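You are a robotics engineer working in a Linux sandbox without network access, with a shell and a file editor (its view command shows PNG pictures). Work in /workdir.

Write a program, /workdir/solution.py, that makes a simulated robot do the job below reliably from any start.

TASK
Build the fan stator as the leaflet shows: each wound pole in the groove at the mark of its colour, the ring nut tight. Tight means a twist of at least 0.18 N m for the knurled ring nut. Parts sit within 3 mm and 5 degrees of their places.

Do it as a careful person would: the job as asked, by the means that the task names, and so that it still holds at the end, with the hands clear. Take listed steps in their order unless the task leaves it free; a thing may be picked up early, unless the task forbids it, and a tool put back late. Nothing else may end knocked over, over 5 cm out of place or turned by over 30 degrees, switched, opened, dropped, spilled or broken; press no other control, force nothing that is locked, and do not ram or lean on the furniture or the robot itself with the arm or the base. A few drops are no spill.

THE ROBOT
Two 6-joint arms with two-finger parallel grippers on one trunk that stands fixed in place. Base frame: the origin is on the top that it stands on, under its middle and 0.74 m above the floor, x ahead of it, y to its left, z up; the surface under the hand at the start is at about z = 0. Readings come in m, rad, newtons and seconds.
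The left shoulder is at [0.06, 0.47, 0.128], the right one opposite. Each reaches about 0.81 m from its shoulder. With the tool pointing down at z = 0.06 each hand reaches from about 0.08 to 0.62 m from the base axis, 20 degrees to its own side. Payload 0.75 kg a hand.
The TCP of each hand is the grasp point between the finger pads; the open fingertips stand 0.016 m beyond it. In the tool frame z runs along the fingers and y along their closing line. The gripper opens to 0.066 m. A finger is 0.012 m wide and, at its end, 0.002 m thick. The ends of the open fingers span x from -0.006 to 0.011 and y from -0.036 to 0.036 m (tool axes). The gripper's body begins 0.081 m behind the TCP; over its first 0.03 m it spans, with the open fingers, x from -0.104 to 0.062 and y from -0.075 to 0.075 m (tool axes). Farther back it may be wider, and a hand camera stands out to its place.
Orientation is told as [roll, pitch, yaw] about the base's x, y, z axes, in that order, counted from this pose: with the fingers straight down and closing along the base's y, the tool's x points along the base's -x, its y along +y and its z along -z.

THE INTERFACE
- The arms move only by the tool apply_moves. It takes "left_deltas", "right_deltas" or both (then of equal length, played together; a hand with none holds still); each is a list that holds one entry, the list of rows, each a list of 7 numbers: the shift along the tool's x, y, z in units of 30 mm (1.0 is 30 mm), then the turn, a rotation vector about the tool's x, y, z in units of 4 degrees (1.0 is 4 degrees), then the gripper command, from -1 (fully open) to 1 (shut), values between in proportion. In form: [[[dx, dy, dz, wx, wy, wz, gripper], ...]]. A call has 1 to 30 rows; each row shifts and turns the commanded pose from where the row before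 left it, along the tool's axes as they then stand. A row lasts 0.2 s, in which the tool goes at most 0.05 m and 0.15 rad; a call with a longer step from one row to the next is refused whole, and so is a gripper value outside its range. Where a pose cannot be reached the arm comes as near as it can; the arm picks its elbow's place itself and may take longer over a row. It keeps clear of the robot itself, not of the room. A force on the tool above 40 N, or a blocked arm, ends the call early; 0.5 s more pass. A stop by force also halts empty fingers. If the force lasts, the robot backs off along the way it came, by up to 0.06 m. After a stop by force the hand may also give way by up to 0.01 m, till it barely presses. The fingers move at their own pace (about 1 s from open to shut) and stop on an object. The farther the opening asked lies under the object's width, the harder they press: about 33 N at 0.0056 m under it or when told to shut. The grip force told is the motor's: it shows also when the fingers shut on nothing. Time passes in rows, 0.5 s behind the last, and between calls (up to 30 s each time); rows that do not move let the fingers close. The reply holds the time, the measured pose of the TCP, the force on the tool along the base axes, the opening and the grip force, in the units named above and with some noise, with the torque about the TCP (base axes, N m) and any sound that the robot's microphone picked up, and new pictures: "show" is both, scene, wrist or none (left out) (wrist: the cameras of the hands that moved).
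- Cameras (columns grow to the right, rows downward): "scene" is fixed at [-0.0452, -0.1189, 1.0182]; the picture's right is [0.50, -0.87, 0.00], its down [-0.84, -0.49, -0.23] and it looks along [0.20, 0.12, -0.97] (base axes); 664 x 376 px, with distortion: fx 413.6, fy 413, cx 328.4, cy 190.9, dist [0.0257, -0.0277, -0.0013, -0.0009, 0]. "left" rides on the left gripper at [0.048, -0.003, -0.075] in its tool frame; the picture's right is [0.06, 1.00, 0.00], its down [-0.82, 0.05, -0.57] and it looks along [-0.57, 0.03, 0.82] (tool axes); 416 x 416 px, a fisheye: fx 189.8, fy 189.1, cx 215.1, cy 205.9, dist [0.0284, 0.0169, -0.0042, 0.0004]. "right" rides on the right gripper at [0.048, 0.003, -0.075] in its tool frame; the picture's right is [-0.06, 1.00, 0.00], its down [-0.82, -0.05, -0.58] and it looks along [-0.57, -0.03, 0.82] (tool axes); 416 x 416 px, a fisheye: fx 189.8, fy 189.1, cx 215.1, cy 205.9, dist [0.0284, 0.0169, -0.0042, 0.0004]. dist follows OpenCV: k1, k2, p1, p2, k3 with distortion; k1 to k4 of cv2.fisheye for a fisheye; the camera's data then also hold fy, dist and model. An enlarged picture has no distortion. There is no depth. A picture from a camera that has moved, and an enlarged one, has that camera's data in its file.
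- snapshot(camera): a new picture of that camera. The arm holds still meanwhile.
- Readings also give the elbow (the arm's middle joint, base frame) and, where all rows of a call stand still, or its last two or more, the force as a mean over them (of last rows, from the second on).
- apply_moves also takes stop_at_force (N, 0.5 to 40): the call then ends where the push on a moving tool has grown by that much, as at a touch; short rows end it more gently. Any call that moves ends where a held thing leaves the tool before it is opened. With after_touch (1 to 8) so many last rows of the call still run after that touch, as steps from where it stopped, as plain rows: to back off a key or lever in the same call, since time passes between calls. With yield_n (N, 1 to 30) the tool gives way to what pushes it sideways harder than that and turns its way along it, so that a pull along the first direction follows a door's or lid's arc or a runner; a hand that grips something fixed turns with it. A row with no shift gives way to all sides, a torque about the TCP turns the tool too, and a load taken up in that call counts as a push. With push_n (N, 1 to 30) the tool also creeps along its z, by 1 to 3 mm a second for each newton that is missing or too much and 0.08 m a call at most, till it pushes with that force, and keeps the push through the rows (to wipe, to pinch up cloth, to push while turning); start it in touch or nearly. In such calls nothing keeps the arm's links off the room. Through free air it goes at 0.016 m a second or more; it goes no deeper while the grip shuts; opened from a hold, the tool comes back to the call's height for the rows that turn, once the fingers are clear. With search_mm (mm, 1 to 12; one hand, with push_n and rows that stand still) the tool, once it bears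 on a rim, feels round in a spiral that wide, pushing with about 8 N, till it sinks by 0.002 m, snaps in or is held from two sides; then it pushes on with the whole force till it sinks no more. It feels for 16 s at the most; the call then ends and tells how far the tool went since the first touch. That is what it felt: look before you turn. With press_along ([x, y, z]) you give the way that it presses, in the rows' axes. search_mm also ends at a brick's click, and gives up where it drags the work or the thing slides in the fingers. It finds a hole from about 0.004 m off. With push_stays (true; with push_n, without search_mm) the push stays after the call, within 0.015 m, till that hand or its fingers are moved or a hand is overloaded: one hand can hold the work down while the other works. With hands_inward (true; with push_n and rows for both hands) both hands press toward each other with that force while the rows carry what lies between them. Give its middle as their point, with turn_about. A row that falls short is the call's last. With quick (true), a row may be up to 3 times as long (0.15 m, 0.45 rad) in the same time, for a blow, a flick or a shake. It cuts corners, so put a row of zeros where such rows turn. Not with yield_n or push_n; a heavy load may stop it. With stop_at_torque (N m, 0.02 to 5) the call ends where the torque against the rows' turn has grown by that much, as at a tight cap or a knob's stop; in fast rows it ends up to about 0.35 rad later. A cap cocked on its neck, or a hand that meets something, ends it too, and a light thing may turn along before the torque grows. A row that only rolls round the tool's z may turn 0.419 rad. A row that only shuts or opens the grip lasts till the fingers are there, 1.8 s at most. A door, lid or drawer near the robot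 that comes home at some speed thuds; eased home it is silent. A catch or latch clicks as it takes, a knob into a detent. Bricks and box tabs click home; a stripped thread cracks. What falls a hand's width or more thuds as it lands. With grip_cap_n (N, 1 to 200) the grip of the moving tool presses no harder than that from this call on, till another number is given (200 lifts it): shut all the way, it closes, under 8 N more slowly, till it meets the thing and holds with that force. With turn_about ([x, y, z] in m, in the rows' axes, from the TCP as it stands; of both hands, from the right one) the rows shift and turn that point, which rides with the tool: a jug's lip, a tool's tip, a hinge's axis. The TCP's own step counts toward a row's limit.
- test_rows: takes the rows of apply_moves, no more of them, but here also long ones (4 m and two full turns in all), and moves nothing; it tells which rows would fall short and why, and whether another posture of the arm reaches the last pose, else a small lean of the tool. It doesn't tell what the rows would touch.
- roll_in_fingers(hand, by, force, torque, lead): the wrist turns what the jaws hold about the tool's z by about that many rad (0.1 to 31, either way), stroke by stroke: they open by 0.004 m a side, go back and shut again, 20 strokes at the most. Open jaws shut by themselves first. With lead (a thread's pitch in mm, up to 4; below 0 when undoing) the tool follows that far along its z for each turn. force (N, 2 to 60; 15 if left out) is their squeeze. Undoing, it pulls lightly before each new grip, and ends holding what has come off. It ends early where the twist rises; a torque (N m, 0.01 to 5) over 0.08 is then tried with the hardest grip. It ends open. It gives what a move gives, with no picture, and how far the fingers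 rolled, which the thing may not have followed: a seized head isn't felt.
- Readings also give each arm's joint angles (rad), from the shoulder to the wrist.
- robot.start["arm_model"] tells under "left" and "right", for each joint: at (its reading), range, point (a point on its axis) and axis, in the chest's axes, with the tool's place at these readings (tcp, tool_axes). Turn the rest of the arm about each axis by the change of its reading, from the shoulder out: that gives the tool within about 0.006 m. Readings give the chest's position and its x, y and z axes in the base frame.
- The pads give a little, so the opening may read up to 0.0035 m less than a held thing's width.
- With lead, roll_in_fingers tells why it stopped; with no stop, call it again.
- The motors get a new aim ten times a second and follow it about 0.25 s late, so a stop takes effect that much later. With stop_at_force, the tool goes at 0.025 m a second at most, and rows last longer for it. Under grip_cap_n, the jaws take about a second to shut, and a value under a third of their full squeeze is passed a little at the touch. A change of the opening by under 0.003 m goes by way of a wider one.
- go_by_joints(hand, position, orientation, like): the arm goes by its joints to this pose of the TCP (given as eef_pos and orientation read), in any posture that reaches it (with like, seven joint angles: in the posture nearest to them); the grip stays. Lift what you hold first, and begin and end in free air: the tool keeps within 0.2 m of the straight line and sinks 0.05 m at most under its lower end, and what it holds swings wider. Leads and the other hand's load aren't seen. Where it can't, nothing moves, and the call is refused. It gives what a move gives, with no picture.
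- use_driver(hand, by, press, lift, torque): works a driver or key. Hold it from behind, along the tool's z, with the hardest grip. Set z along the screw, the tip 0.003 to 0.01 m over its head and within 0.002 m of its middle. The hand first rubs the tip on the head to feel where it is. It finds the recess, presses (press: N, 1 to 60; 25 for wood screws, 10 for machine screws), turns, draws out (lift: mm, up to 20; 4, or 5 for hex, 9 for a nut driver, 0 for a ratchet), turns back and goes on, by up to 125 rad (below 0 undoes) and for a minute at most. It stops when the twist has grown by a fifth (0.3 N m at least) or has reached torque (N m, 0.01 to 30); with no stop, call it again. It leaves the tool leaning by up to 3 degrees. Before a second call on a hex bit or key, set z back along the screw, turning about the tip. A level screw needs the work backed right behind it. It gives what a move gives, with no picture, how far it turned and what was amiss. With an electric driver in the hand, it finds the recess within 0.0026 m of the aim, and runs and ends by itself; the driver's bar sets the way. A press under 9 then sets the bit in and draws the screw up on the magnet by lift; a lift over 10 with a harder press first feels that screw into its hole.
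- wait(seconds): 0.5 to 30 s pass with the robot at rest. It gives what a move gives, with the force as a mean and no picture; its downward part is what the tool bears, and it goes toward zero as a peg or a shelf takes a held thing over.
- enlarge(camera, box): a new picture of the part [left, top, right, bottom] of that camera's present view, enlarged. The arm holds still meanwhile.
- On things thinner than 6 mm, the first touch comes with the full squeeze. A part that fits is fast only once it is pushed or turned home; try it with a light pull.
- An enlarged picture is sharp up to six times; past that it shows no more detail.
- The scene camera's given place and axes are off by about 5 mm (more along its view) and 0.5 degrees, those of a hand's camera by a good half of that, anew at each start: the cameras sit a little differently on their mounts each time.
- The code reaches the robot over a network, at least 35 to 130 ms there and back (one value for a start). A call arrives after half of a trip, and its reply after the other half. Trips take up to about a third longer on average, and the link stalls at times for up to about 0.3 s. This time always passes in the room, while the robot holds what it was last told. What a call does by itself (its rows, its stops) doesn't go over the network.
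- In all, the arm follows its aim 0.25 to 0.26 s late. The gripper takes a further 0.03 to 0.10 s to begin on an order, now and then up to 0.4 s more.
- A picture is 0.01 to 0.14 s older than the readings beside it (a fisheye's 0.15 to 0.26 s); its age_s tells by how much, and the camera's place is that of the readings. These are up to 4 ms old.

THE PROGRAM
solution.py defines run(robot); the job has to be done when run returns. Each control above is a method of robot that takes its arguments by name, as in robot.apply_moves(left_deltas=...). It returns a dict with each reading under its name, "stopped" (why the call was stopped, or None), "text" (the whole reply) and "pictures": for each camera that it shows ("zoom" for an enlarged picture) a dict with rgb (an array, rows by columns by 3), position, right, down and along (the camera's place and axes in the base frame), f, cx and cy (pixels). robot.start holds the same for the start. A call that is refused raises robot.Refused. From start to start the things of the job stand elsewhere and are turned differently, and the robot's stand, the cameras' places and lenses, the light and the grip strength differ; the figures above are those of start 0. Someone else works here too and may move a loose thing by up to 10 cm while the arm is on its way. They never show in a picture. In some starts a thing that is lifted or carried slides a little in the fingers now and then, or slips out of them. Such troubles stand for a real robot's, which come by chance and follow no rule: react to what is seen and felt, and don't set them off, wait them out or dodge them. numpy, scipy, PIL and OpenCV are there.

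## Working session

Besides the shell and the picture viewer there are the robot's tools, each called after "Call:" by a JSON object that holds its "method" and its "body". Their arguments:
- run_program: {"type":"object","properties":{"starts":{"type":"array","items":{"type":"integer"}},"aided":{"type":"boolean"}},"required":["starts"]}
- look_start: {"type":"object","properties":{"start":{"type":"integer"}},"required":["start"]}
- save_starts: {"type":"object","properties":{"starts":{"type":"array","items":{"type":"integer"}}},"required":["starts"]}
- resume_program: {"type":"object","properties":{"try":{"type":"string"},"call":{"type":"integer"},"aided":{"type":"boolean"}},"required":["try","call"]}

Start 0 reads:
t: 0.0
left_eef_pos: [0.3517, 0.0443, 0.216]
left_orientation: [0.014, 0.009, -0.002]
left_wrist_force: [0.8, 0.2, 1.0]
left_wrist_torque: [0.02, 0.02, 0.01]
left_opening: 0.0659
left_grip_force: 0.0
left_joint angles: [0.97, 0.672, 0.0, 0.595, 0.002, 1.892, 0.969]
left_elbow: [0.192, 0.2778, 0.326]
right_eef_pos: [0.2882, -0.2067, 0.2892]
right_orientation: [-0.008, 0.007, 0.0]
right_wrist_force: [0.5, -0.2, 0.2]
right_wrist_torque: [-0.02, 0.0, 0.01]
right_opening: 0.0659
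right_grip_force: 0.1
right_joint angles: [0.857, -0.009, 0.0, 1.377, 0.0, 1.784, 0.857]
right_elbow: [0.0969, -0.4271, 0.4291]
chest position: [-0.0001, -0.0001, 0.128]
chest axes: [[1.0, -0.0002, 0.0], [0.0002, 1.0, 0.0], [0.0, 0.0, 1.0]]
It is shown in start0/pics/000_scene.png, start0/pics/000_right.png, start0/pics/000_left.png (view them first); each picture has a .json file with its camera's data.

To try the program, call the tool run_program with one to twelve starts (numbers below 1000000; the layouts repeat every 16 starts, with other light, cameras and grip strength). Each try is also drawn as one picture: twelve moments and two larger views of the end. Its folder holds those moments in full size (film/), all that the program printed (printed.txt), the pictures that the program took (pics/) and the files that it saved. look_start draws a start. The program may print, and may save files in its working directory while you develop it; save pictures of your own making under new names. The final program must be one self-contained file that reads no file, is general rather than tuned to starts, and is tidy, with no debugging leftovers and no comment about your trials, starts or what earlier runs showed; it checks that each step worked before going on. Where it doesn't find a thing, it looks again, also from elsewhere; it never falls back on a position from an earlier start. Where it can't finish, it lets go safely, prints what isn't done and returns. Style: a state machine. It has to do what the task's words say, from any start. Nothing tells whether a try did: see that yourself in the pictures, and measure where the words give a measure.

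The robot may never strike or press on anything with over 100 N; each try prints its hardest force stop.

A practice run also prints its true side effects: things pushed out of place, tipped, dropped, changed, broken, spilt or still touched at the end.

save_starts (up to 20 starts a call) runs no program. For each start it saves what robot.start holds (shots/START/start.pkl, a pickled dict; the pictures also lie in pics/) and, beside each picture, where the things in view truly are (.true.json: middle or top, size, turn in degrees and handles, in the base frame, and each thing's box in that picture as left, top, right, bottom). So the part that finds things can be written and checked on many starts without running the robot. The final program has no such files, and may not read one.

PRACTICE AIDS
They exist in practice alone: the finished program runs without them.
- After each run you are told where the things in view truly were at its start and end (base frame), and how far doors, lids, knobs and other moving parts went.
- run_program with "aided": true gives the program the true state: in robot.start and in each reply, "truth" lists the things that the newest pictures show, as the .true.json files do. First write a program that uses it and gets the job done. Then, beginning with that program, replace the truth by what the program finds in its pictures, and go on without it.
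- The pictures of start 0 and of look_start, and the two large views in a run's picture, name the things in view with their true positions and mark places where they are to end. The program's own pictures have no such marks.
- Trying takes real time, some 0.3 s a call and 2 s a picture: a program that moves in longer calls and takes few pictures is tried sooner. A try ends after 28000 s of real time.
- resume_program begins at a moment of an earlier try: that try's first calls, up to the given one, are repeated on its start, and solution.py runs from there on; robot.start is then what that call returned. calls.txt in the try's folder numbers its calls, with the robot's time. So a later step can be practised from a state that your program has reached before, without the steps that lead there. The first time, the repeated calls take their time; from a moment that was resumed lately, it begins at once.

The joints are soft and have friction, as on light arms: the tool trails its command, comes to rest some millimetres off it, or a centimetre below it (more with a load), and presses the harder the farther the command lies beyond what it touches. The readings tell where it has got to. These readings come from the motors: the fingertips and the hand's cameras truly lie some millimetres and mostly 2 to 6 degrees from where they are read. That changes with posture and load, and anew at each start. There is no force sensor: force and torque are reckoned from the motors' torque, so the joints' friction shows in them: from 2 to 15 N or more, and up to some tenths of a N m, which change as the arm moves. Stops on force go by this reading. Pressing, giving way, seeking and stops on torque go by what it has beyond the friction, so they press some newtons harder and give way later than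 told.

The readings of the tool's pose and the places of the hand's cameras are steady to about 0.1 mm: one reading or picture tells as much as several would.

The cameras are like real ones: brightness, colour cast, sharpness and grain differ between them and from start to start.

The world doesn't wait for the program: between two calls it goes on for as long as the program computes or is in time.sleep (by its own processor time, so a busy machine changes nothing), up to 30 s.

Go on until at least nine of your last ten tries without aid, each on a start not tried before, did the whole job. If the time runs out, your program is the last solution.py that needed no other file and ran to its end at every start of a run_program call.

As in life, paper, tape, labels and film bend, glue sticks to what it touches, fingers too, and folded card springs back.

```bash
cd /workdir && ls -laR . | head -50 && cat start0/pics/*.json; nproc; free -g; python3 -c "import cv2, scipy, numpy; print(cv2.__version__, scipy.__version__, numpy.__version__)"
```

```text
.:
total 16
drwxr-xr-x  4 agent agent 4096 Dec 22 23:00 .
drwxr-xr-x 22 root  root  4096 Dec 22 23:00 ..
drwxr-xr-x  2 agent agent 4096 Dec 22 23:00 pics
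drwxr-xr-x  3 agent agent 4096 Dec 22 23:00 start0

./pics:
total 8
drwxr-xr-x 2 agent agent 4096 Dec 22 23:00 .
drwxr-xr-x 4 agent agent 4096 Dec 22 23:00 ..

./start0:
total 12
drwxr-xr-x 3 agent agent 4096 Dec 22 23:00 .
drwxr-xr-x 4 agent agent 4096 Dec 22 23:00 ..
drwxr-xr-x 2 agent agent 4096 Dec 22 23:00 pics

./start0/pics:
total 880
drwxr-xr-x 2 agent agent   4096 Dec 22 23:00 .
drwxr-xr-x 3 agent agent   4096 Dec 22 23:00 ..
-rw-r--r-- 1 agent agent    274 Jan  1  1970 000_left.json
-rw-r--r-- 1 agent agent 241722 Jan  1  1970 000_left.png
-rw-r--r-- 1 agent agent    277 Jan  1  1970 000_right.json
-rw-r--r-- 1 agent agent 249637 Jan  1  1970 000_right.png
-rw-r--r-- 1 agent agent    279 Jan  1  1970 000_scene.json
-rw-r--r-- 1 agent agent 383558 Jan  1  1970 000_scene.png
{"position": [0.3051, 0.0399, 0.2917], "right": [-0.0579, 0.9982, 0.0131], "down": [0.8228, 0.0402, 0.5669], "along": [0.5653, 0.0436, -0.8238], "f": 189.8, "cx": 215.1, "cy": 205.9, "fy": 189.1, "dist": [0.0284, 0.0169, -0.0042, 0.0004], "model": "fisheye", "age_s": 0.161}{"position": [0.2402, -0.2031, 0.3649], "right": [0.0593, 0.9982, -0.0106], "down": [0.8211, -0.0427, 0.5692], "along": [0.5677, -0.0425, -0.8221], "f": 189.8, "cx": 215.1, "cy": 205.9, "fy": 189.1, "dist": [0.0284, 0.0169, -0.0042, 0.0004], "model": "fisheye", "age_s": 0.206}{"position": [-0.0452, -0.1189, 1.0182], "right": [0.5017, -0.8651, 0.0], "down": [-0.8417, -0.4881, -0.2308], "along": [0.1996, 0.1158, -0.973], "f": 413.6, "cx": 328.4, "cy": 190.9, "fy": 413.0, "dist": [0.0257, -0.0277, -0.0013, -0.0009, 0], "model": "radial", "age_s": 0.018}2
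               total        used        free      shared  buff/cache   available
Mem:               3           0           3           0           0           3
Swap:              0           0           0
4.12.0 1.16.1 2.3.5
```

View /workdir/start0/pics/000_scene.png

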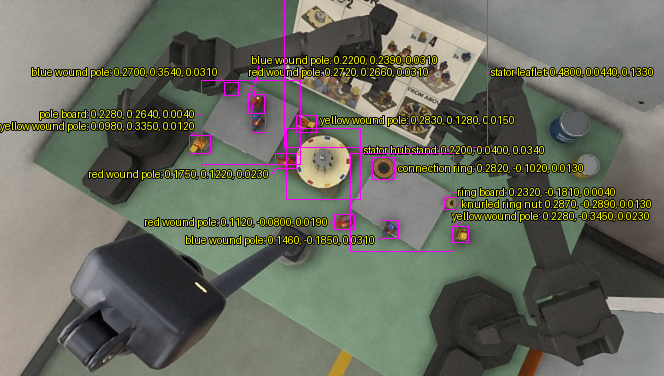

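View /workdir/start0/pics/000_left.png

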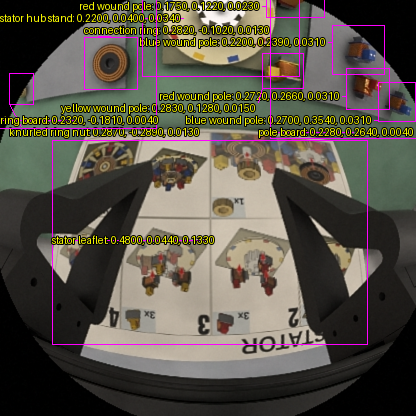

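View /workdir/start0/pics/000_right.png

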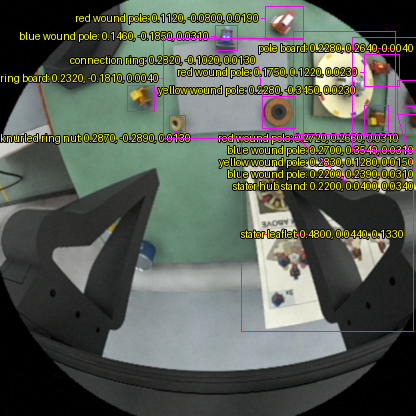

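Call:
{"method": "save_starts", "body": {"starts": [0,1,2,3,4,5,6,7,8,9,10,11,12,13,14,15]}}

```text
shots/0: start.pkl, pics/000_scene.true.json, pics/000_right.true.json, pics/000_left.true.json
shots/1: start.pkl, pics/000_scene.true.json, pics/000_right.true.json, pics/000_left.true.json
shots/2: start.pkl, pics/000_scene.true.json, pics/000_right.true.json, pics/000_left.true.json
shots/3: start.pkl, pics/000_scene.true.json, pics/000_right.true.json, pics/000_left.true.json
shots/4: start.pkl, pics/000_scene.true.json, pics/000_right.true.json, pics/000_left.true.json
shots/5: start.pkl, pics/000_scene.true.json, pics/000_right.true.json, pics/000_left.true.json
shots/6: start.pkl, pics/000_scene.true.json, pics/000_right.true.json, pics/000_left.true.json
shots/7: start.pkl, pics/000_scene.true.json, pics/000_right.true.json, pics/000_left.true.json
shots/8: start.pkl, pics/000_scene.true.json, pics/000_right.true.json, pics/000_left.true.json
shots/9: start.pkl, pics/000_scene.true.json, pics/000_right.true.json, pics/000_left.true.json
shots/10: start.pkl, pics/000_scene.true.json, pics/000_right.true.json, pics/000_left.true.json
shots/11: start.pkl, pics/000_scene.true.json, pics/000_right.true.json, pics/000_left.true.json
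shots/12: start.pkl, pics/000_scene.true.json, pics/000_right.true.json, pics/000_left.true.json
shots/13: start.pkl, pics/000_scene.true.json, pics/000_right.true.json, pics/000_left.true.json
shots/14: start.pkl, pics/000_scene.true.json, pics/000_right.true.json, pics/000_left.true.json
shots/15: start.pkl, pics/000_scene.true.json, pics/000_right.true.json, pics/000_left.true.json
```

```bash
cd /workdir && ls -la shots/0 shots/0/pics; cat shots/0/pics/000_scene.true.json; echo; python3 -c "
import pickle, numpy as np
s=pickle.load(open('shots/0/start.pkl','rb'))
for k,v in s.items():
    if k=='pictures':
        for c,p in v.items(): print(c,{a:(b.shape if hasattr(b,'shape') else b) for a,b in p.items()})
    else: print(k,':',v)
"
```

```text
shots/0:
total 1764
drwxr-xr-x  3 agent agent    4096 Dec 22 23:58 .
drwxr-xr-x 18 agent agent    4096 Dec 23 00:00 ..
drwxr-xr-x  2 agent agent    4096 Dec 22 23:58 pics
-rw-r--r--  1 agent agent 1792309 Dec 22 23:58 start.pkl

shots/0/pics:
total 860
drwxr-xr-x 2 agent agent   4096 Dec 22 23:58 .
drwxr-xr-x 3 agent agent   4096 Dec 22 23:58 ..
-rw-r--r-- 1 agent agent    274 Jan  1  1970 000_left.json
-rw-r--r-- 1 agent agent 232087 Jan  1  1970 000_left.png
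-rw-r--r-- 1 agent agent   2527 Jan  1  1970 000_left.true.json
-rw-r--r-- 1 agent agent    277 Jan  1  1970 000_right.json
-rw-r--r-- 1 agent agent 235853 Jan  1  1970 000_right.png
-rw-r--r-- 1 agent agent   2618 Jan  1  1970 000_right.true.json
-rw-r--r-- 1 agent agent    279 Jan  1  1970 000_scene.json
-rw-r--r-- 1 agent agent 376263 Jan  1  1970 000_scene.png
-rw-r--r-- 1 agent agent   2655 Jan  1  1970 000_scene.true.json
{"time_s": 0.0, "things": [{"name": "red wound pole", "centre": [0.272, 0.266, 0.031], "size": [0.038, 0.034, 0.045], "yaw": 179.0, "tilt": 0, "foot_top_z": [0.008, 0.053], "box": [248, 94, 264, 113]}, {"name": "yellow wound pole", "centre": [0.098, 0.335, 0.012], "size": [0.038, 0.034, 0.045], "yaw": 88.0, "tilt": 90, "foot_top_z": [-0.01, 0.034], "box": [189, 135, 210, 153]}, {"name": "blue wound pole", "centre": [0.146, -0.185, 0.031], "size": [0.038, 0.034, 0.045], "yaw": -11.0, "tilt": 0, "foot_top_z": [0.008, 0.053], "box": [381, 220, 398, 238]}, {"name": "red wound pole", "centre": [0.175, 0.122, 0.023], "size": [0.038, 0.034, 0.045], "yaw": -91.0, "tilt": 72, "foot_top_z": [-0.002, 0.049], "box": [275, 153, 296, 168]}, {"name": "yellow wound pole", "centre": [0.228, -0.345, 0.023], "size": [0.038, 0.034, 0.045], "yaw": -160.0, "tilt": 0, "foot_top_z": [0.0, 0.045], "box": [452, 226, 468, 242]}, {"name": "blue wound pole", "centre": [0.27, 0.354, 0.031], "size": [0.038, 0.034, 0.045], "yaw": 3.0, "tilt": 0, "foot_top_z": [0.008, 0.053], "box": [224, 82, 238, 95]}, {"name": "red wound pole", "centre": [0.112, -0.08, 0.019], "size": [0.038, 0.034, 0.045], "yaw": -129.0, "tilt": 90, "foot_top_z": [-0.001, 0.039], "box": [334, 214, 354, 229]}, {"name": "yellow wound pole", "centre": [0.283, 0.128, 0.015], "size": [0.038, 0.034, 0.045], "yaw": 3.0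, "tilt": 81, "foot_top_z": [-0.01, 0.04], "box": [296, 115, 316, 132]}, {"name": "blue wound pole", "centre": [0.22, 0.239, 0.031], "size": [0.038, 0.034, 0.045], "yaw": 9.0, "tilt": 0, "foot_top_z": [0.008, 0.053], "box": [251, 113, 265, 132]}, {"name": "connection ring", "centre": [0.282, -0.102, 0.013], "size": [0.054, 0.054, 0.01], "yaw": -109.0, "tilt": 0, "foot_top_z": [0.008, 0.018], "box": [372, 157, 394, 179]}, {"name": "knurled ring nut", "centre": [0.287, -0.289, 0.013], "size": [0.028, 0.028, 0.013], "yaw": -158.0, "tilt": 30, "foot_top_z": [-0.002, 0.028], "box": [444, 197, 457, 209]}, {"name": "stator leaflet", "centre": [0.48, 0.044, 0.133], "size": [0.42, 0.193, 0.265], "yaw": -88.0, "tilt": 0, "foot_top_z": [0.0, 0.265], "box": [284, -3, 487, 147]}, {"name": "stator hub stand", "centre": [0.22, 0.04, 0.034], "size": [0.14, 0.14, 0.068], "yaw": -90.0, "tilt": 0, "foot_top_z": [0.0, 0.068], "box": [286, 128, 360, 199]}, {"name": "ring board", "centre": [0.232, -0.181, 0.004], "size": [0.2, 0.17, 0.008], "yaw": -92.0, "tilt": 0, "foot_top_z": [0.0, 0.008], "box": [350, 153, 453, 251]}, {"name": "pole board", "centre": [0.228, 0.264, 0.004], "size": [0.2, 0.17, 0.008], "yaw": -87.0, "tilt": 0, "foot_top_z": [0.0, 0.008], "box": [201, 80, 300, 164]}]}
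stopped : None
text : t: 0.0
left_eef_pos: [0.3517, 0.0443, 0.216]
left_orientation: [0.014, 0.009, -0.002]
left_wrist_force: [0.8, 0.2, 1.0]
left_wrist_torque: [0.02, 0.02, 0.01]
left_opening: 0.0659
left_grip_force: 0.0
left_joint angles: [0.97, 0.672, 0.0, 0.595, 0.002, 1.892, 0.969]
left_elbow: [0.192, 0.2778, 0.326]
right_eef_pos: [0.2882, -0.2067, 0.2892]
right_orientation: [-0.008, 0.007, 0.0]
right_wrist_force: [0.5, -0.2, 0.2]
right_wrist_torque: [-0.02, 0.0, 0.01]
right_opening: 0.0659
right_grip_force: 0.1
right_joint angles: [0.857, -0.009, 0.0, 1.377, 0.0, 1.784, 0.857]
right_elbow: [0.0969, -0.4271, 0.4291]
chest position: [-0.0001, -0.0001, 0.128]
chest axes: [[1.0, -0.0002, 0.0], [0.0002, 1.0, 0.0], [0.0, 0.0, 1.0]]
t : 0.0
left_eef_pos : [0.3517, 0.0443, 0.216]
left_orientation : [0.014, 0.009, -0.002]
left_wrist_force : [0.8, 0.2, 1.0]
left_wrist_torque : [0.02, 0.02, 0.01]
left_opening : 0.0659
left_grip_force : 0.0
left_joint angles : [0.97, 0.672, 0.0, 0.595, 0.002, 1.892, 0.969]
left_elbow : [0.192, 0.2778, 0.326]
right_eef_pos : [0.2882, -0.2067, 0.2892]
right_orientation : [-0.008, 0.007, 0.0]
right_wrist_force : [0.5, -0.2, 0.2]
right_wrist_torque : [-0.02, 0.0, 0.01]
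right_opening : 0.0659
right_grip_force : 0.1
right_joint angles : [0.857, -0.009, 0.0, 1.377, 0.0, 1.784, 0.857]
right_elbow : [0.0969, -0.4271, 0.4291]
chest position : [-0.0001, -0.0001, 0.128]
chest axes : [[1.0, -0.0002, 0.0], [0.0002, 1.0, 0.0], [0.0, 0.0, 1.0]]
scene {'position': (3,), 'right': (3,), 'down': (3,), 'along': (3,), 'f': 413.6, 'cx': 328.4, 'cy': 190.9, 'fy': 413.0, 'dist': (5,), 'model': 'radial', 'age_s': 0.018, 'rgb': (376, 664, 3)}
right {'position': (3,), 'right': (3,), 'down': (3,), 'along': (3,), 'f': 189.8, 'cx': 215.1, 'cy': 205.9, 'fy': 189.1, 'dist': (4,), 'model': 'fisheye', 'age_s': 0.206, 'rgb': (416, 416, 3)}
left {'position': (3,), 'right': (3,), 'down': (3,), 'along': (3,), 'f': 189.8, 'cx': 215.1, 'cy': 205.9, 'fy': 189.1, 'dist': (4,), 'model': 'fisheye', 'age_s': 0.161, 'rgb': (416, 416, 3)}
arm_model : {'left': {'at': [0.96988, 0.67125, 0.0, 0.59568, 0.00087, 1.89176, 0.96779], 'range': [[-3.05433, 3.05433], [-1.81514, 1.22173], [0.0, 0.0], [0.03491, 3.10669], [-3.05433, 3.05433], [-1.8326, 2.19911], [-3.05433, 3.05433]], 'point': [[0.06, 0.47, -0.048], [0.06, 0.47, 0.0], [0.06, 0.47, 0.0], [0.1918, 0.2776, 0.1979], [0.2997, 0.1202, 0.2578], [0.3537, 0.0415, 0.2877], [0.3526, 0.043, 0.183]], 'axis': [[0.0, 0.0, -1.0], [0.8248, 0.5654, 0.0], [0.0, 0.0, 0.0], [0.8248, 0.5654, 0.0], [-0.5394, 0.787, -0.2993], [0.825, 0.5651, -0.0009], [0.0103, -0.0136, 0.9999]], 'slides': [False, False, False, False, False, False, False], 'tcp': [0.3517, 0.0442, 0.088], 'tool_axes': [[-1.0, 0.0015, 0.0096], [0.0016, 0.9999, 0.0136], [-0.0096, 0.0136, -0.9999]]}, 'right': {'at': [0.85748, -0.00925, 0.0, 1.37794, -0.00017, 1.78408, 0.85626], 'range': [[-3.05433, 3.05433], [-1.81514, 1.22173], [0.0, 0.0], [0.03491, 3.10669], [-3.05433, 3.05433], [-1.8326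, 2.19911], [-3.05433, 3.05433]], 'point': [[0.06, -0.47, -0.048], [0.06, -0.47, 0.0], [0.06, -0.47, 0.0], [0.0971, -0.4271, 0.3006], [0.2254, -0.2789, 0.3407], [0.2895, -0.2049, 0.3608], [0.2887, -0.2058, 0.2561]], 'axis': [[0.0, 0.0, 1.0], [-0.7561, 0.6544, 0.0], [0.0, 0.0, 0.0], [-0.7561, 0.6544, 0.0], [0.6411, 0.7407, 0.2008], [-0.7561, 0.6544, -0.0002], [-0.0071, -0.0085, -0.9999]], 'slides': [False, False, False, False, False, False, False], 'tcp': [0.2881, -0.2066, 0.1611], 'tool_axes': [[-1.0, -0.0003, 0.0063], [-0.0004, 1.0, -0.0085], [-0.0063, -0.0085, -0.9999]]}}
```

```bash
cd /workdir && python3 -c "
import cv2, numpy as np
ims=[cv2.imread(f'shots/{i}/pics/000_scene.png') for i in range(16)]
for k in range(2):
    rows=[np.hstack(ims[k*8+2*r:k*8+2*r+2]) for r in range(4)]
    cv2.imwrite(f'/tmp/m{k}.png',np.vstack(rows))
"
```

```text
(no output)
```

View /tmp/m0.png

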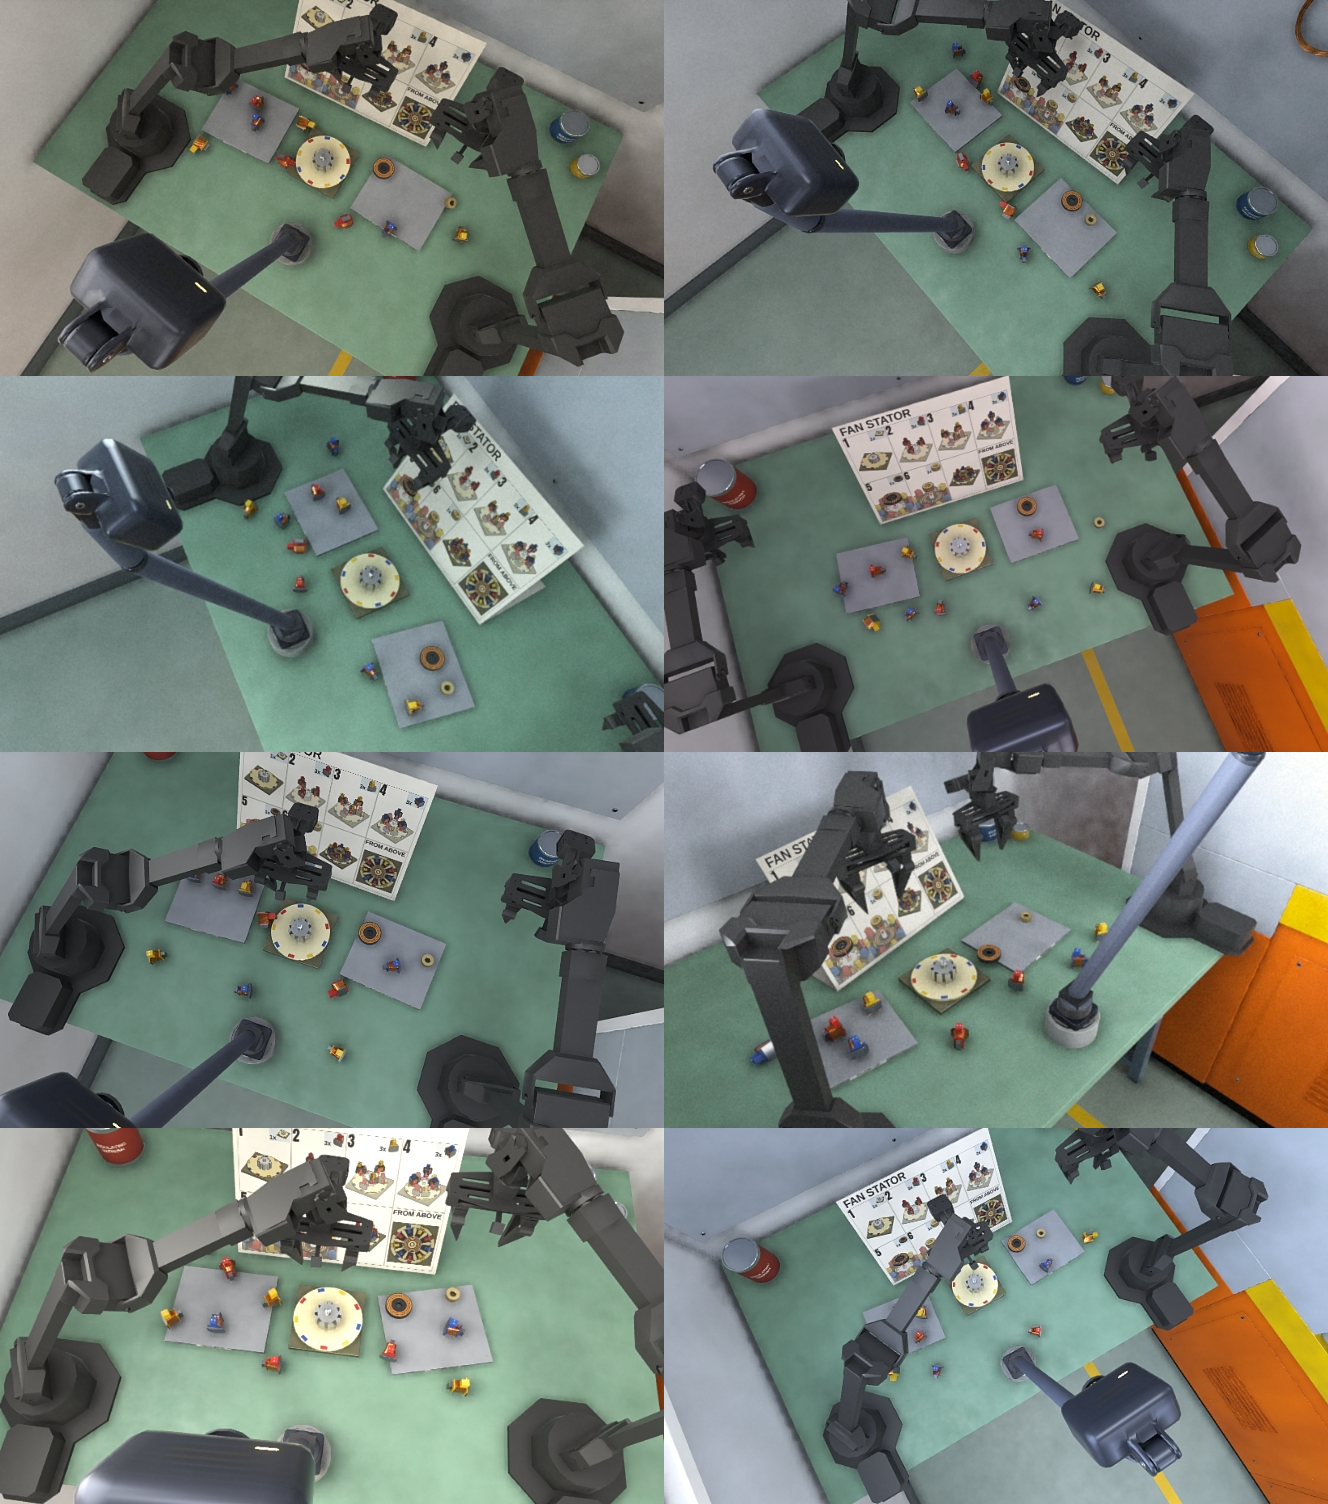

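View /tmp/m1.png

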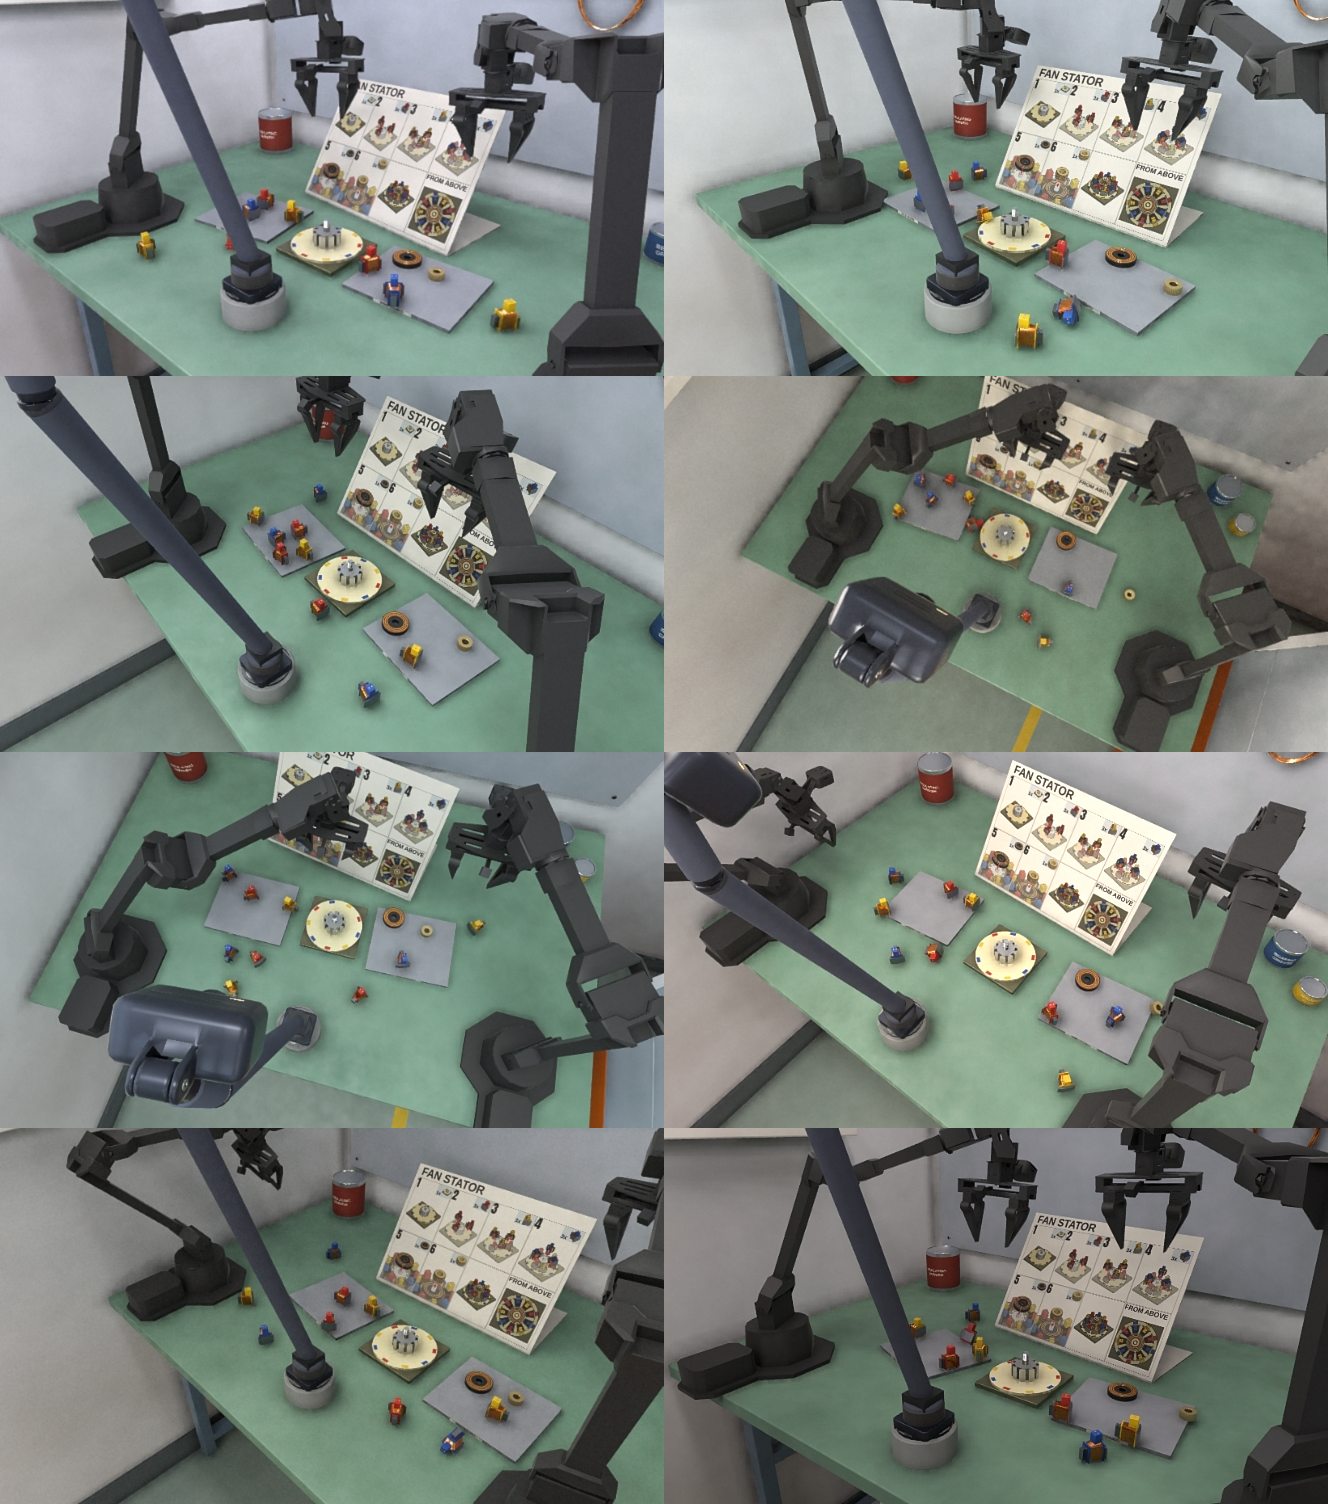

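```bash
cd /workdir && python3 -c "
import json,pickle
for i in range(16):
    d={}
    for c in ['scene','left','right']:
        for t in json.load(open(f'shots/{i}/pics/000_{c}.true.json'))['things']:
            d[(t['name'],tuple(t['centre']))]=t
    s=pickle.load(open(f'shots/{i}/start.pkl','rb'))
    print('--',i,s['left_eef_pos'],s['right_eef_pos'],s['scene']['position'])
    print('; '.join(f\"{t['name'].replace(' wound pole','').replace('stator ','')[:8]} {t['centre'][0]:.2f},{t['centre'][1]:.2f},{t['centre'][2]:.3f} y{t['yaw']:.0f} t{t['tilt']}\" for t in d.values()))
"
```

```text
Traceback (most recent call last):
  File "<string>", line 9, in <module>
    print('--',i,s['left_eef_pos'],s['right_eef_pos'],s['scene']['position'])
                                                      ~^^^^^^^^^
KeyError: 'scene'
```

```bash
cd /workdir && python3 -c "
import json,pickle
for i in range(16):
    d={}
    for c in ['scene','left','right']:
        for t in json.load(open(f'shots/{i}/pics/000_{c}.true.json'))['things']:
            d[(t['name'],tuple(t['centre']))]=t
    s=pickle.load(open(f'shots/{i}/start.pkl','rb'))
    print('--',i,s['left_eef_pos'],s['right_eef_pos'],s['pictures']['scene']['position'], s['pictures']['scene']['f'])
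    print('; '.join(f\"{t['name'].replace(' wound pole','').replace('stator ','')[:6]} {t['centre'][0]*1000:.0f},{t['centre'][1]*1000:.0f},{t['centre'][2]*1000:.0f} y{t['yaw']:.0f}\"+(f\" T{t['tilt']}\" if t['tilt'] else '') for t in d.values()))
"
```

```text
-- 0 [0.3517, 0.0443, 0.216] [0.2882, -0.2067, 0.2892] [-0.0452 -0.1189  1.0182] 413.6
red 272,266,31 y179; yellow 98,335,12 y88 T90; blue 146,-185,31 y-11; red 175,122,23 y-91 T72; yellow 228,-345,23 y-160; blue 270,354,31 y3; red 112,-80,19 y-129 T90; yellow 283,128,15 y3 T81; blue 220,239,31 y9; connec 282,-102,13 y-109; knurle 287,-289,13 y-158 T30; leafle 480,44,133 y-88; hub st 220,40,34 y-90; ring b 232,-181,4 y-92; pole b 228,264,4 y-87
-- 1 [0.3396, 0.1015, 0.2183] [0.3495, -0.2302, 0.2197] [-0.0824 -0.2317  1.0465] 419.4
red 338,292,25 y-178 T22; yellow 186,365,31 y-89; blue 91,-156,23 y48; red 142,129,19 y-19 T90; yellow 164,-342,23 y75; blue 361,400,23 y140; red 138,-43,12 y15 T90; yellow 316,222,31 y80; blue 222,262,31 y109; connec 278,-140,13 y-7; knurle 276,-207,15 y-166; leafle 474,31,133 y-83; hub st 220,40,34 y-90; ring b 220,-175,4 y-90; pole b 233,266,4 y-91; grease 610,-460,30 y-78
-- 2 [0.3312, 0.1264, 0.2577] [0.396, -0.4704, 0.2543] [-0.0595 -0.324   1.1136] 497.8
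red 207,312,31 y-87; yellow 32,337,23 y40; blue 123,-154,23 y100; red 101,198,19 y-116 T90; yellow 172,-257,31 y168; blue 308,418,23 y78; red 69,103,23 y-116; yellow 248,250,31 y-83; blue 100,277,23 y-162; connec 259,-184,13 y-85; knurle 255,-254,15 y-100; leafle 481,55,133 y-86; hub st 220,40,34 y-90; flux t 540,-540,18 y-78; pole b 220,255,4 y-90; grease 610,-460,30 y-78
-- 3 [0.3955, 0.4695, 0.2041] [0.2559, -0.3991, 0.3276] [-0.0527 -0.0018  1.1434] 427.8
red 286,217,31 y76; yellow 157,277,12 y-74 T90; blue 58,-140,23 y-64; red 135,93,23 y158; yellow 37,-315,23 y52; blue 274,320,31 y131; red 233,-216,31 y-118; yellow 300,124,31 y45; blue 146,173,23 y-58; connec 320,-223,13 y140; knurle 208,-393,7 y-149; varnis 640,520,60 y-78; pole b 281,224,4 y-97; ring b 270,-225,4 y-90
-- 4 [0.2902, 0.0011, 0.2168] [0.3363, -0.4233, 0.2923] [-0.0171 -0.1838  1.0389] 460.5
red 326,213,31 y179; yellow 107,282,23 y120; blue 257,-236,31 y-64; red 272,73,18 y20 T70; yellow 36,-177,23 y-98; blue 322,279,31 y-175; red 171,-133,12 y-136 T90; yellow 330,148,31 y-174; blue 96,65,23 y-71; connec 319,-165,13 y-123; knurle 299,-310,15 y-29; hub st 270,-10,34 y-90; leafle 524,10,133 y-92; pole b 282,211,4 y-87; ring b 280,-235,4 y-95; flux t 590,-590,18 y-78
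-- 5 [0.3033, 0.1837, 0.2495] [0.3369, -0.1088, 0.2177] [-0.3484  0.5619  0.7595] 503.4
red 296,339,31 y-87; yellow 252,421,31 y-170; blue 99,-153,23 y31; red 123,179,23 y-46; yellow 125,-265,23 y151; blue 355,451,12 y-174 T90; red 151,-13,23 y110; yellow 309,248,31 y173; blue 237,327,31 y171; connec 256,-29,13 y-75; knurle 287,-186,15 y-1; ring b 264,-128,4 y-86; hub st 270,90,34 y-90; pole b 276,320,4 y-100; leafle 530,76,133 y-81
-- 6 [0.2901, 0.008, 0.2165] [0.3421, -0.2418, 0.2628] [-0.1261 -0.055   0.945 ] 503.4
red 348,205,31 y26; yellow 231,294,31 y125; blue 276,-260,31 y74; red 161,85,23 y-86; yellow 163,-271,23 y-85; blue 406,267,23 y24; red 215,-138,31 y171; yellow 292,109,31 y-51; blue 231,205,31 y-179; connec 317,-149,13 y-144; knurle 355,-255,15 y41; hub st 270,-10,34 y-90; leafle 500,-10,133 y-90; ring b 281,-222,4 y-75; pole b 270,205,4 y-90
-- 7 [0.2898, 0.015, 0.2172] [0.284, -0.3076, 0.3467] [-0.0306  0.1058  1.0714] 364.1
red 314,228,31 y170; yellow 161,328,12 y-121 T90; blue 214,-230,31 y108; red 210,210,31 y-70; yellow 229,-398,19 y167 T90; blue 273,350,26 y-114 T24; red 58,-92,23 y-122; yellow 272,166,31 y141; blue 98,213,23 y-35; connec 321,-186,13 y40; knurle 311,-269,15 y-87; hub st 270,-10,34 y-90; leafle 491,-5,133 y-90; pole b 269,233,4 y-96; ring b 276,-255,4 y-87
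-- 8 [0.3295, 0.1309, 0.2449] [0.3706, -0.1933, 0.2183] [-0.424  -0.5234  0.4874] 503.4
red 272,265,31 y-175; yellow -16,282,23 y72; blue 153,-160,31 y34; red 112,193,19 y-56 T90; yellow 219,-313,23 y-30; blue 230,353,31 y77; red 203,-72,31 y-9; yellow 262,167,31 y105; blue 210,253,31 y-90; connec 275,-107,13 y1; knurle 263,-175,15 y13; leafle 469,48,133 y-97; ring b 231,-158,4 y-88; hub st 220,40,34 y-90; pole b 228,258,4 y-81; grease 610,-460,30 y-78
-- 9 [0.3394, 0.2901, 0.2193] [0.3412, -0.0963, 0.2416] [-0.4002 -0.474   0.4857] 496.6
red 283,340,31 y-109; yellow 250,477,23 y169; blue 105,-121,12 y-61 T90; red 172,236,31 y175; yellow 25,-120,23 y122; blue 375,353,23 y147; red 202,-27,31 y-69; yellow 223,175,25 y-100 T60; blue 171,303,31 y-179; connec 294,-97,13 y-52; knurle 274,-205,15 y23; pole b 211,303,4 y-90; ring b 234,-122,4 y-92; leafle 480,88,133 y-86; hub st 220,90,34 y-90; varnis 590,620,60 y-78
-- 10 [0.2954, 0.196, 0.2933] [0.3466, -0.0744, 0.2429] [-0.2113 -0.4305  0.7386] 470.4
red 276,279,31 y162; yellow 222,386,31 y-58; blue 113,-138,23 y-97; red 194,230,31 y82; yellow 223,-134,31 y-71; blue 411,377,23 y-102; red 165,65,23 y-87; yellow 243,208,31 y92; blue 221,289,31 y175; connec 261,-58,13 y83; knurle 328,-176,15 y-175; ring b 282,-130,4 y-95; leafle 510,88,133 y-87; hub st 270,90,34 y-90; pole b 260,285,4 y-96
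-- 11 [0.3515, 0.0451, 0.2166] [0.3662, -0.2016, 0.2197] [-0.1252 -0.0975  1.0212] 379.4
red 303,258,31 y-78; yellow 149,341,31 y-2; blue 162,-176,31 y-174; red 220,136,13 y-131 T87; yellow 4,-178,23 y112; blue 268,332,31 y-172; red 40,-109,23 y63; yellow 275,175,31 y56; blue 222,277,31 y1; connec 285,-118,13 y73; knurle 219,-331,7 y90; leafle 443,20,133 y-91; hub st 220,40,34 y-90; ring b 226,-165,4 y-89; pole b 230,262,4 y-84; grease 610,-460,30 y-78
-- 12 [0.3522, 0.0384, 0.2167] [0.3274, -0.2608, 0.2828] [-0.1529 -0.1085  1.0092] 435.6
red 292,216,31 y-49; yellow 48,176,23 y39; blue 224,-191,31 y-162; red 138,149,23 y-125; yellow 361,-352,23 y131; blue 331,290,31 y-31; red 111,-111,23 y-30; yellow 289,106,31 y76; blue 129,214,23 y0; connec 330,-148,13 y-65; knurle 314,-234,15 y130; leafle 526,8,133 y-101; hub st 270,-10,34 y-90; pole b 270,205,4 y-90; ring b 271,-207,4 y-88
-- 13 [0.2244, 0.4704, 0.1279] [0.3625, -0.4149, 0.3101] [-0.2654 -0.4327  0.9242] 481.6
red 345,172,31 y-105; yellow 195,260,31 y-30; blue 271,-336,31 y-6; red 176,79,12 y-65 T90; yellow 100,-325,23 y-131; blue 300,315,23 y124; red 201,-231,31 y54; yellow 344,102,31 y-84; blue 121,141,23 y-129; connec 327,-243,13 y-19; knurle 355,-396,12 y92 T27; pole b 288,179,4 y-83; ring b 280,-298,4 y-84; varnis 640,470,60 y-78; grease 660,-560,30 y-78; flux t 590,-640,18 y-78
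-- 14 [0.2978, 0.4697, 0.2045] [0.3299, -0.3841, 0.3381] [-0.4442 -0.5294  0.7496] 503.4
red 242,151,31 y-75; yellow 81,319,23 y-37; blue 86,-277,19 y87 T90; red 158,107,31 y-140; yellow 196,-300,31 y98; blue 373,318,23 y-12; red 64,-167,23 y31; yellow 262,67,31 y75; blue 30,182,23 y-118; connec 245,-229,13 y-74; knurle 257,-303,15 y82; varnis 590,470,60 y-78; ring b 220,-275,4 y-90; pole b 239,155,4 y-99
-- 15 [0.282, 0.0697, 0.2736] [0.2893, -0.2037, 0.3077] [-0.4739 -0.4707  0.4723] 503.4
red 359,193,26 y-172 T27; yellow 302,311,31 y-88; blue 130,-217,23 y-26; red 223,145,31 y-15; yellow 197,-247,31 y-79; blue 476,280,23 y-43; red 191,-131,31 y-70; yellow 291,117,31 y31; blue 227,273,31 y18; connec 330,-184,13 y55; knurle 323,-304,15 y168; hub st 270,-10,34 y-90; ring b 277,-210,4 y-87; pole b 264,221,4 y-111; leafle 538,-14,133 y-98
```

```bash
cd /workdir && cat > solution.py <<'EOF'
import numpy as np, cv2
def save(n, p):
    cv2.imwrite(n + '.png', np.asarray(p['rgb'])[:, :, ::-1])
def run(robot):
    print([a for a in dir(robot) if not a.startswith('_')])
    tr = robot.start['truth']
    print(type(tr), str(tr)[:1500])
    boxes = {'leaf': [300, 0, 510, 205], 'l1': [310, 10, 410, 110], 'l2': [400, 30, 510, 140], 'l3': [305, 80, 405, 170], 'l4': [385, 110, 485, 205],
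             'hub': [295, 165, 390, 245], 'p1': [200, 110, 325, 215], 'p2': [370, 200, 510, 345]}
    for n, b in boxes.items():
        r = robot.enlarge(camera='scene', box=b)
        p = r['pictures']['zoom']
        print(n, {k: (v.shape if k == 'rgb' else v) for k, v in p.items()}, r['t'])
        save(n, p)
    print(r.keys())
EOF
```

```text
(no output)
```

Call:
{"method": "run_program", "body": {"starts": [13], "aided": true}}

```text
start 13: the program crashed; ended at 0 s after 1 calls; force stops 0; side effects: none; picture: runs/002_start13/film.png
truly, at the start (base frame, m): red wound pole middle [0.345, 0.172, 0.031], turned -105.0 degrees; yellow wound pole middle [0.195, 0.26, 0.031], turned -30.0 degrees; blue wound pole middle [0.271, -0.336, 0.031], turned -6.0 degrees; red wound pole middle [0.176, 0.079, 0.012], turned -65.0 degrees; yellow wound pole middle [0.1, -0.325, 0.023], turned -131.0 degrees; blue wound pole middle [0.3, 0.315, 0.023], turned 124.0 degrees; red wound pole middle [0.201, -0.231, 0.031], turned 54.0 degrees; yellow wound pole middle [0.344, 0.102, 0.031], turned -84.0 degrees; blue wound pole middle [0.121, 0.141, 0.023], turned -129.0 degrees; connection ring middle [0.327, -0.243, 0.013], turned -19.0 degrees; knurled ring nut middle [0.355, -0.396, 0.012], turned 92.0 degrees; pole board middle [0.288, 0.179, 0.004], turned -83.0 degrees; ring board middle [0.28, -0.298, 0.004], turned -84.0 degrees; varnish tin middle [0.64, 0.47, 0.06], turned -78.0 degrees; grease tin middle [0.66, -0.56, 0.03], turned -78.0 degrees; flux tin middle [0.59, -0.64, 0.018], turned -78.0 degrees
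truly, at the end (base frame, m): red wound pole middle [0.345, 0.172, 0.031], turned -105.0 degrees; yellow wound pole middle [0.195, 0.26, 0.031], turned -30.0 degrees; blue wound pole middle [0.271, -0.336, 0.031], turned -6.0 degrees; red wound pole middle [0.176, 0.079, 0.012], turned -65.0 degrees; yellow wound pole middle [0.1, -0.325, 0.023], turned -131.0 degrees; blue wound pole middle [0.3, 0.315, 0.023], turned 124.0 degrees; red wound pole middle [0.201, -0.231, 0.031], turned 54.0 degrees; yellow wound pole middle [0.344, 0.102, 0.031], turned -84.0 degrees; blue wound pole middle [0.121, 0.141, 0.023], turned -129.0 degrees; connection ring middle [0.327, -0.243, 0.013], turned -19.0 degrees; knurled ring nut middle [0.355, -0.396, 0.012], turned 92.0 degrees; pole board middle [0.288, 0.179, 0.004], turned -83.0 degrees; ring board middle [0.28, -0.298, 0.004], turned -84.0 degrees; varnish tin middle [0.64, 0.47, 0.06], turned -78.0 degrees; grease tin middle [0.66, -0.56, 0.03], turned -78.0 degrees; flux tin middle [0.59, -0.64, 0.018], turned -78.0 degrees
['Refused', 'start']
<class 'list'> [{'name': 'red wound pole', 'centre': [0.345, 0.172, 0.031], 'size': [0.038, 0.034, 0.045], 'yaw': -105.0, 'tilt': 0, 'foot_top_z': [0.008, 0.053]}, {'name': 'yellow wound pole', 'centre': [0.195, 0.26, 0.031], 'size': [0.038, 0.034, 0.045], 'yaw': -30.0, 'tilt': 0, 'foot_top_z': [0.008, 0.053]}, {'name': 'blue wound pole', 'centre': [0.271, -0.336, 0.031], 'size': [0.038, 0.034, 0.045], 'yaw': -6.0, 'tilt': 0, 'foot_top_z': [0.008, 0.053]}, {'name': 'red wound pole', 'centre': [0.176, 0.079, 0.012], 'size': [0.038, 0.034, 0.045], 'yaw': -65.0, 'tilt': 90, 'foot_top_z': [-0.01, 0.034]}, {'name': 'yellow wound pole', 'centre': [0.1, -0.325, 0.023], 'size': [0.038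, 0.034, 0.045], 'yaw': -131.0, 'tilt': 0, 'foot_top_z': [0.0, 0.045]}, {'name': 'blue wound pole', 'centre': [0.3, 0.315, 0.023], 'size': [0.038, 0.034, 0.045], 'yaw': 124.0, 'tilt': 0, 'foot_top_z': [0.0, 0.045]}, {'name': 'red wound pole', 'centre': [0.201, -0.231, 0.031], 'size': [0.038, 0.034, 0.045], 'yaw': 54.0, 'tilt': 0, 'foot_top_z': [0.008, 0.053]}, {'name': 'yellow wound pole', 'centre': [0.344, 0.102, 0.031], 'size': [0.038, 0.034, 0.045], 'yaw': -84.0, 'tilt': 0, 'foot_top_z': [0.008, 0.053]}, {'name': 'blue wound pole', 'centre': [0.121, 0.141, 0.023], 'size': [0.038, 0.034, 0.045], 'yaw': -129.0, 'tilt': 0, 'foot_top_z': [0.0, 0.045]}, {'name': 'connection ring', 'centre': [0.327, -0.243, 0.013], 'size': [0.054, 0.054, 0.01], 'yaw': -19.0, 'tilt': 0, 'foot_top_z': [0.008, 0.018]}, {'name': 'knurled ring
Traceback (most recent call last):
  File "solution.py", line 13, in run
    print(n, {k: (v.shape if k == 'rgb' else v) for k, v in p.items()}, r['t'])
                                                                        ~^^^^^
KeyError: 't'
```

```bash
cd /workdir && sed -i "s/, r\['t'\])/)/; s/    print(type(tr), str(tr)\[:1500\])//" solution.py && ls -R runs | head -30
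```

```text
runs:
002_start13

runs/002_start13:
calls.txt
film
film.png
pics
printed.txt
solution.py

runs/002_start13/film:
00_0s.png
01_0s.png
02_0s.png
03_0s.png
04_0s.png
05_0s.png
06_0s.png
07_0s.png
08_0s.png
09_0s.png
10_0s.png
11_0s.png

runs/002_start13/pics:
000_left.json
000_left.png
000_right.json
000_right.png
```

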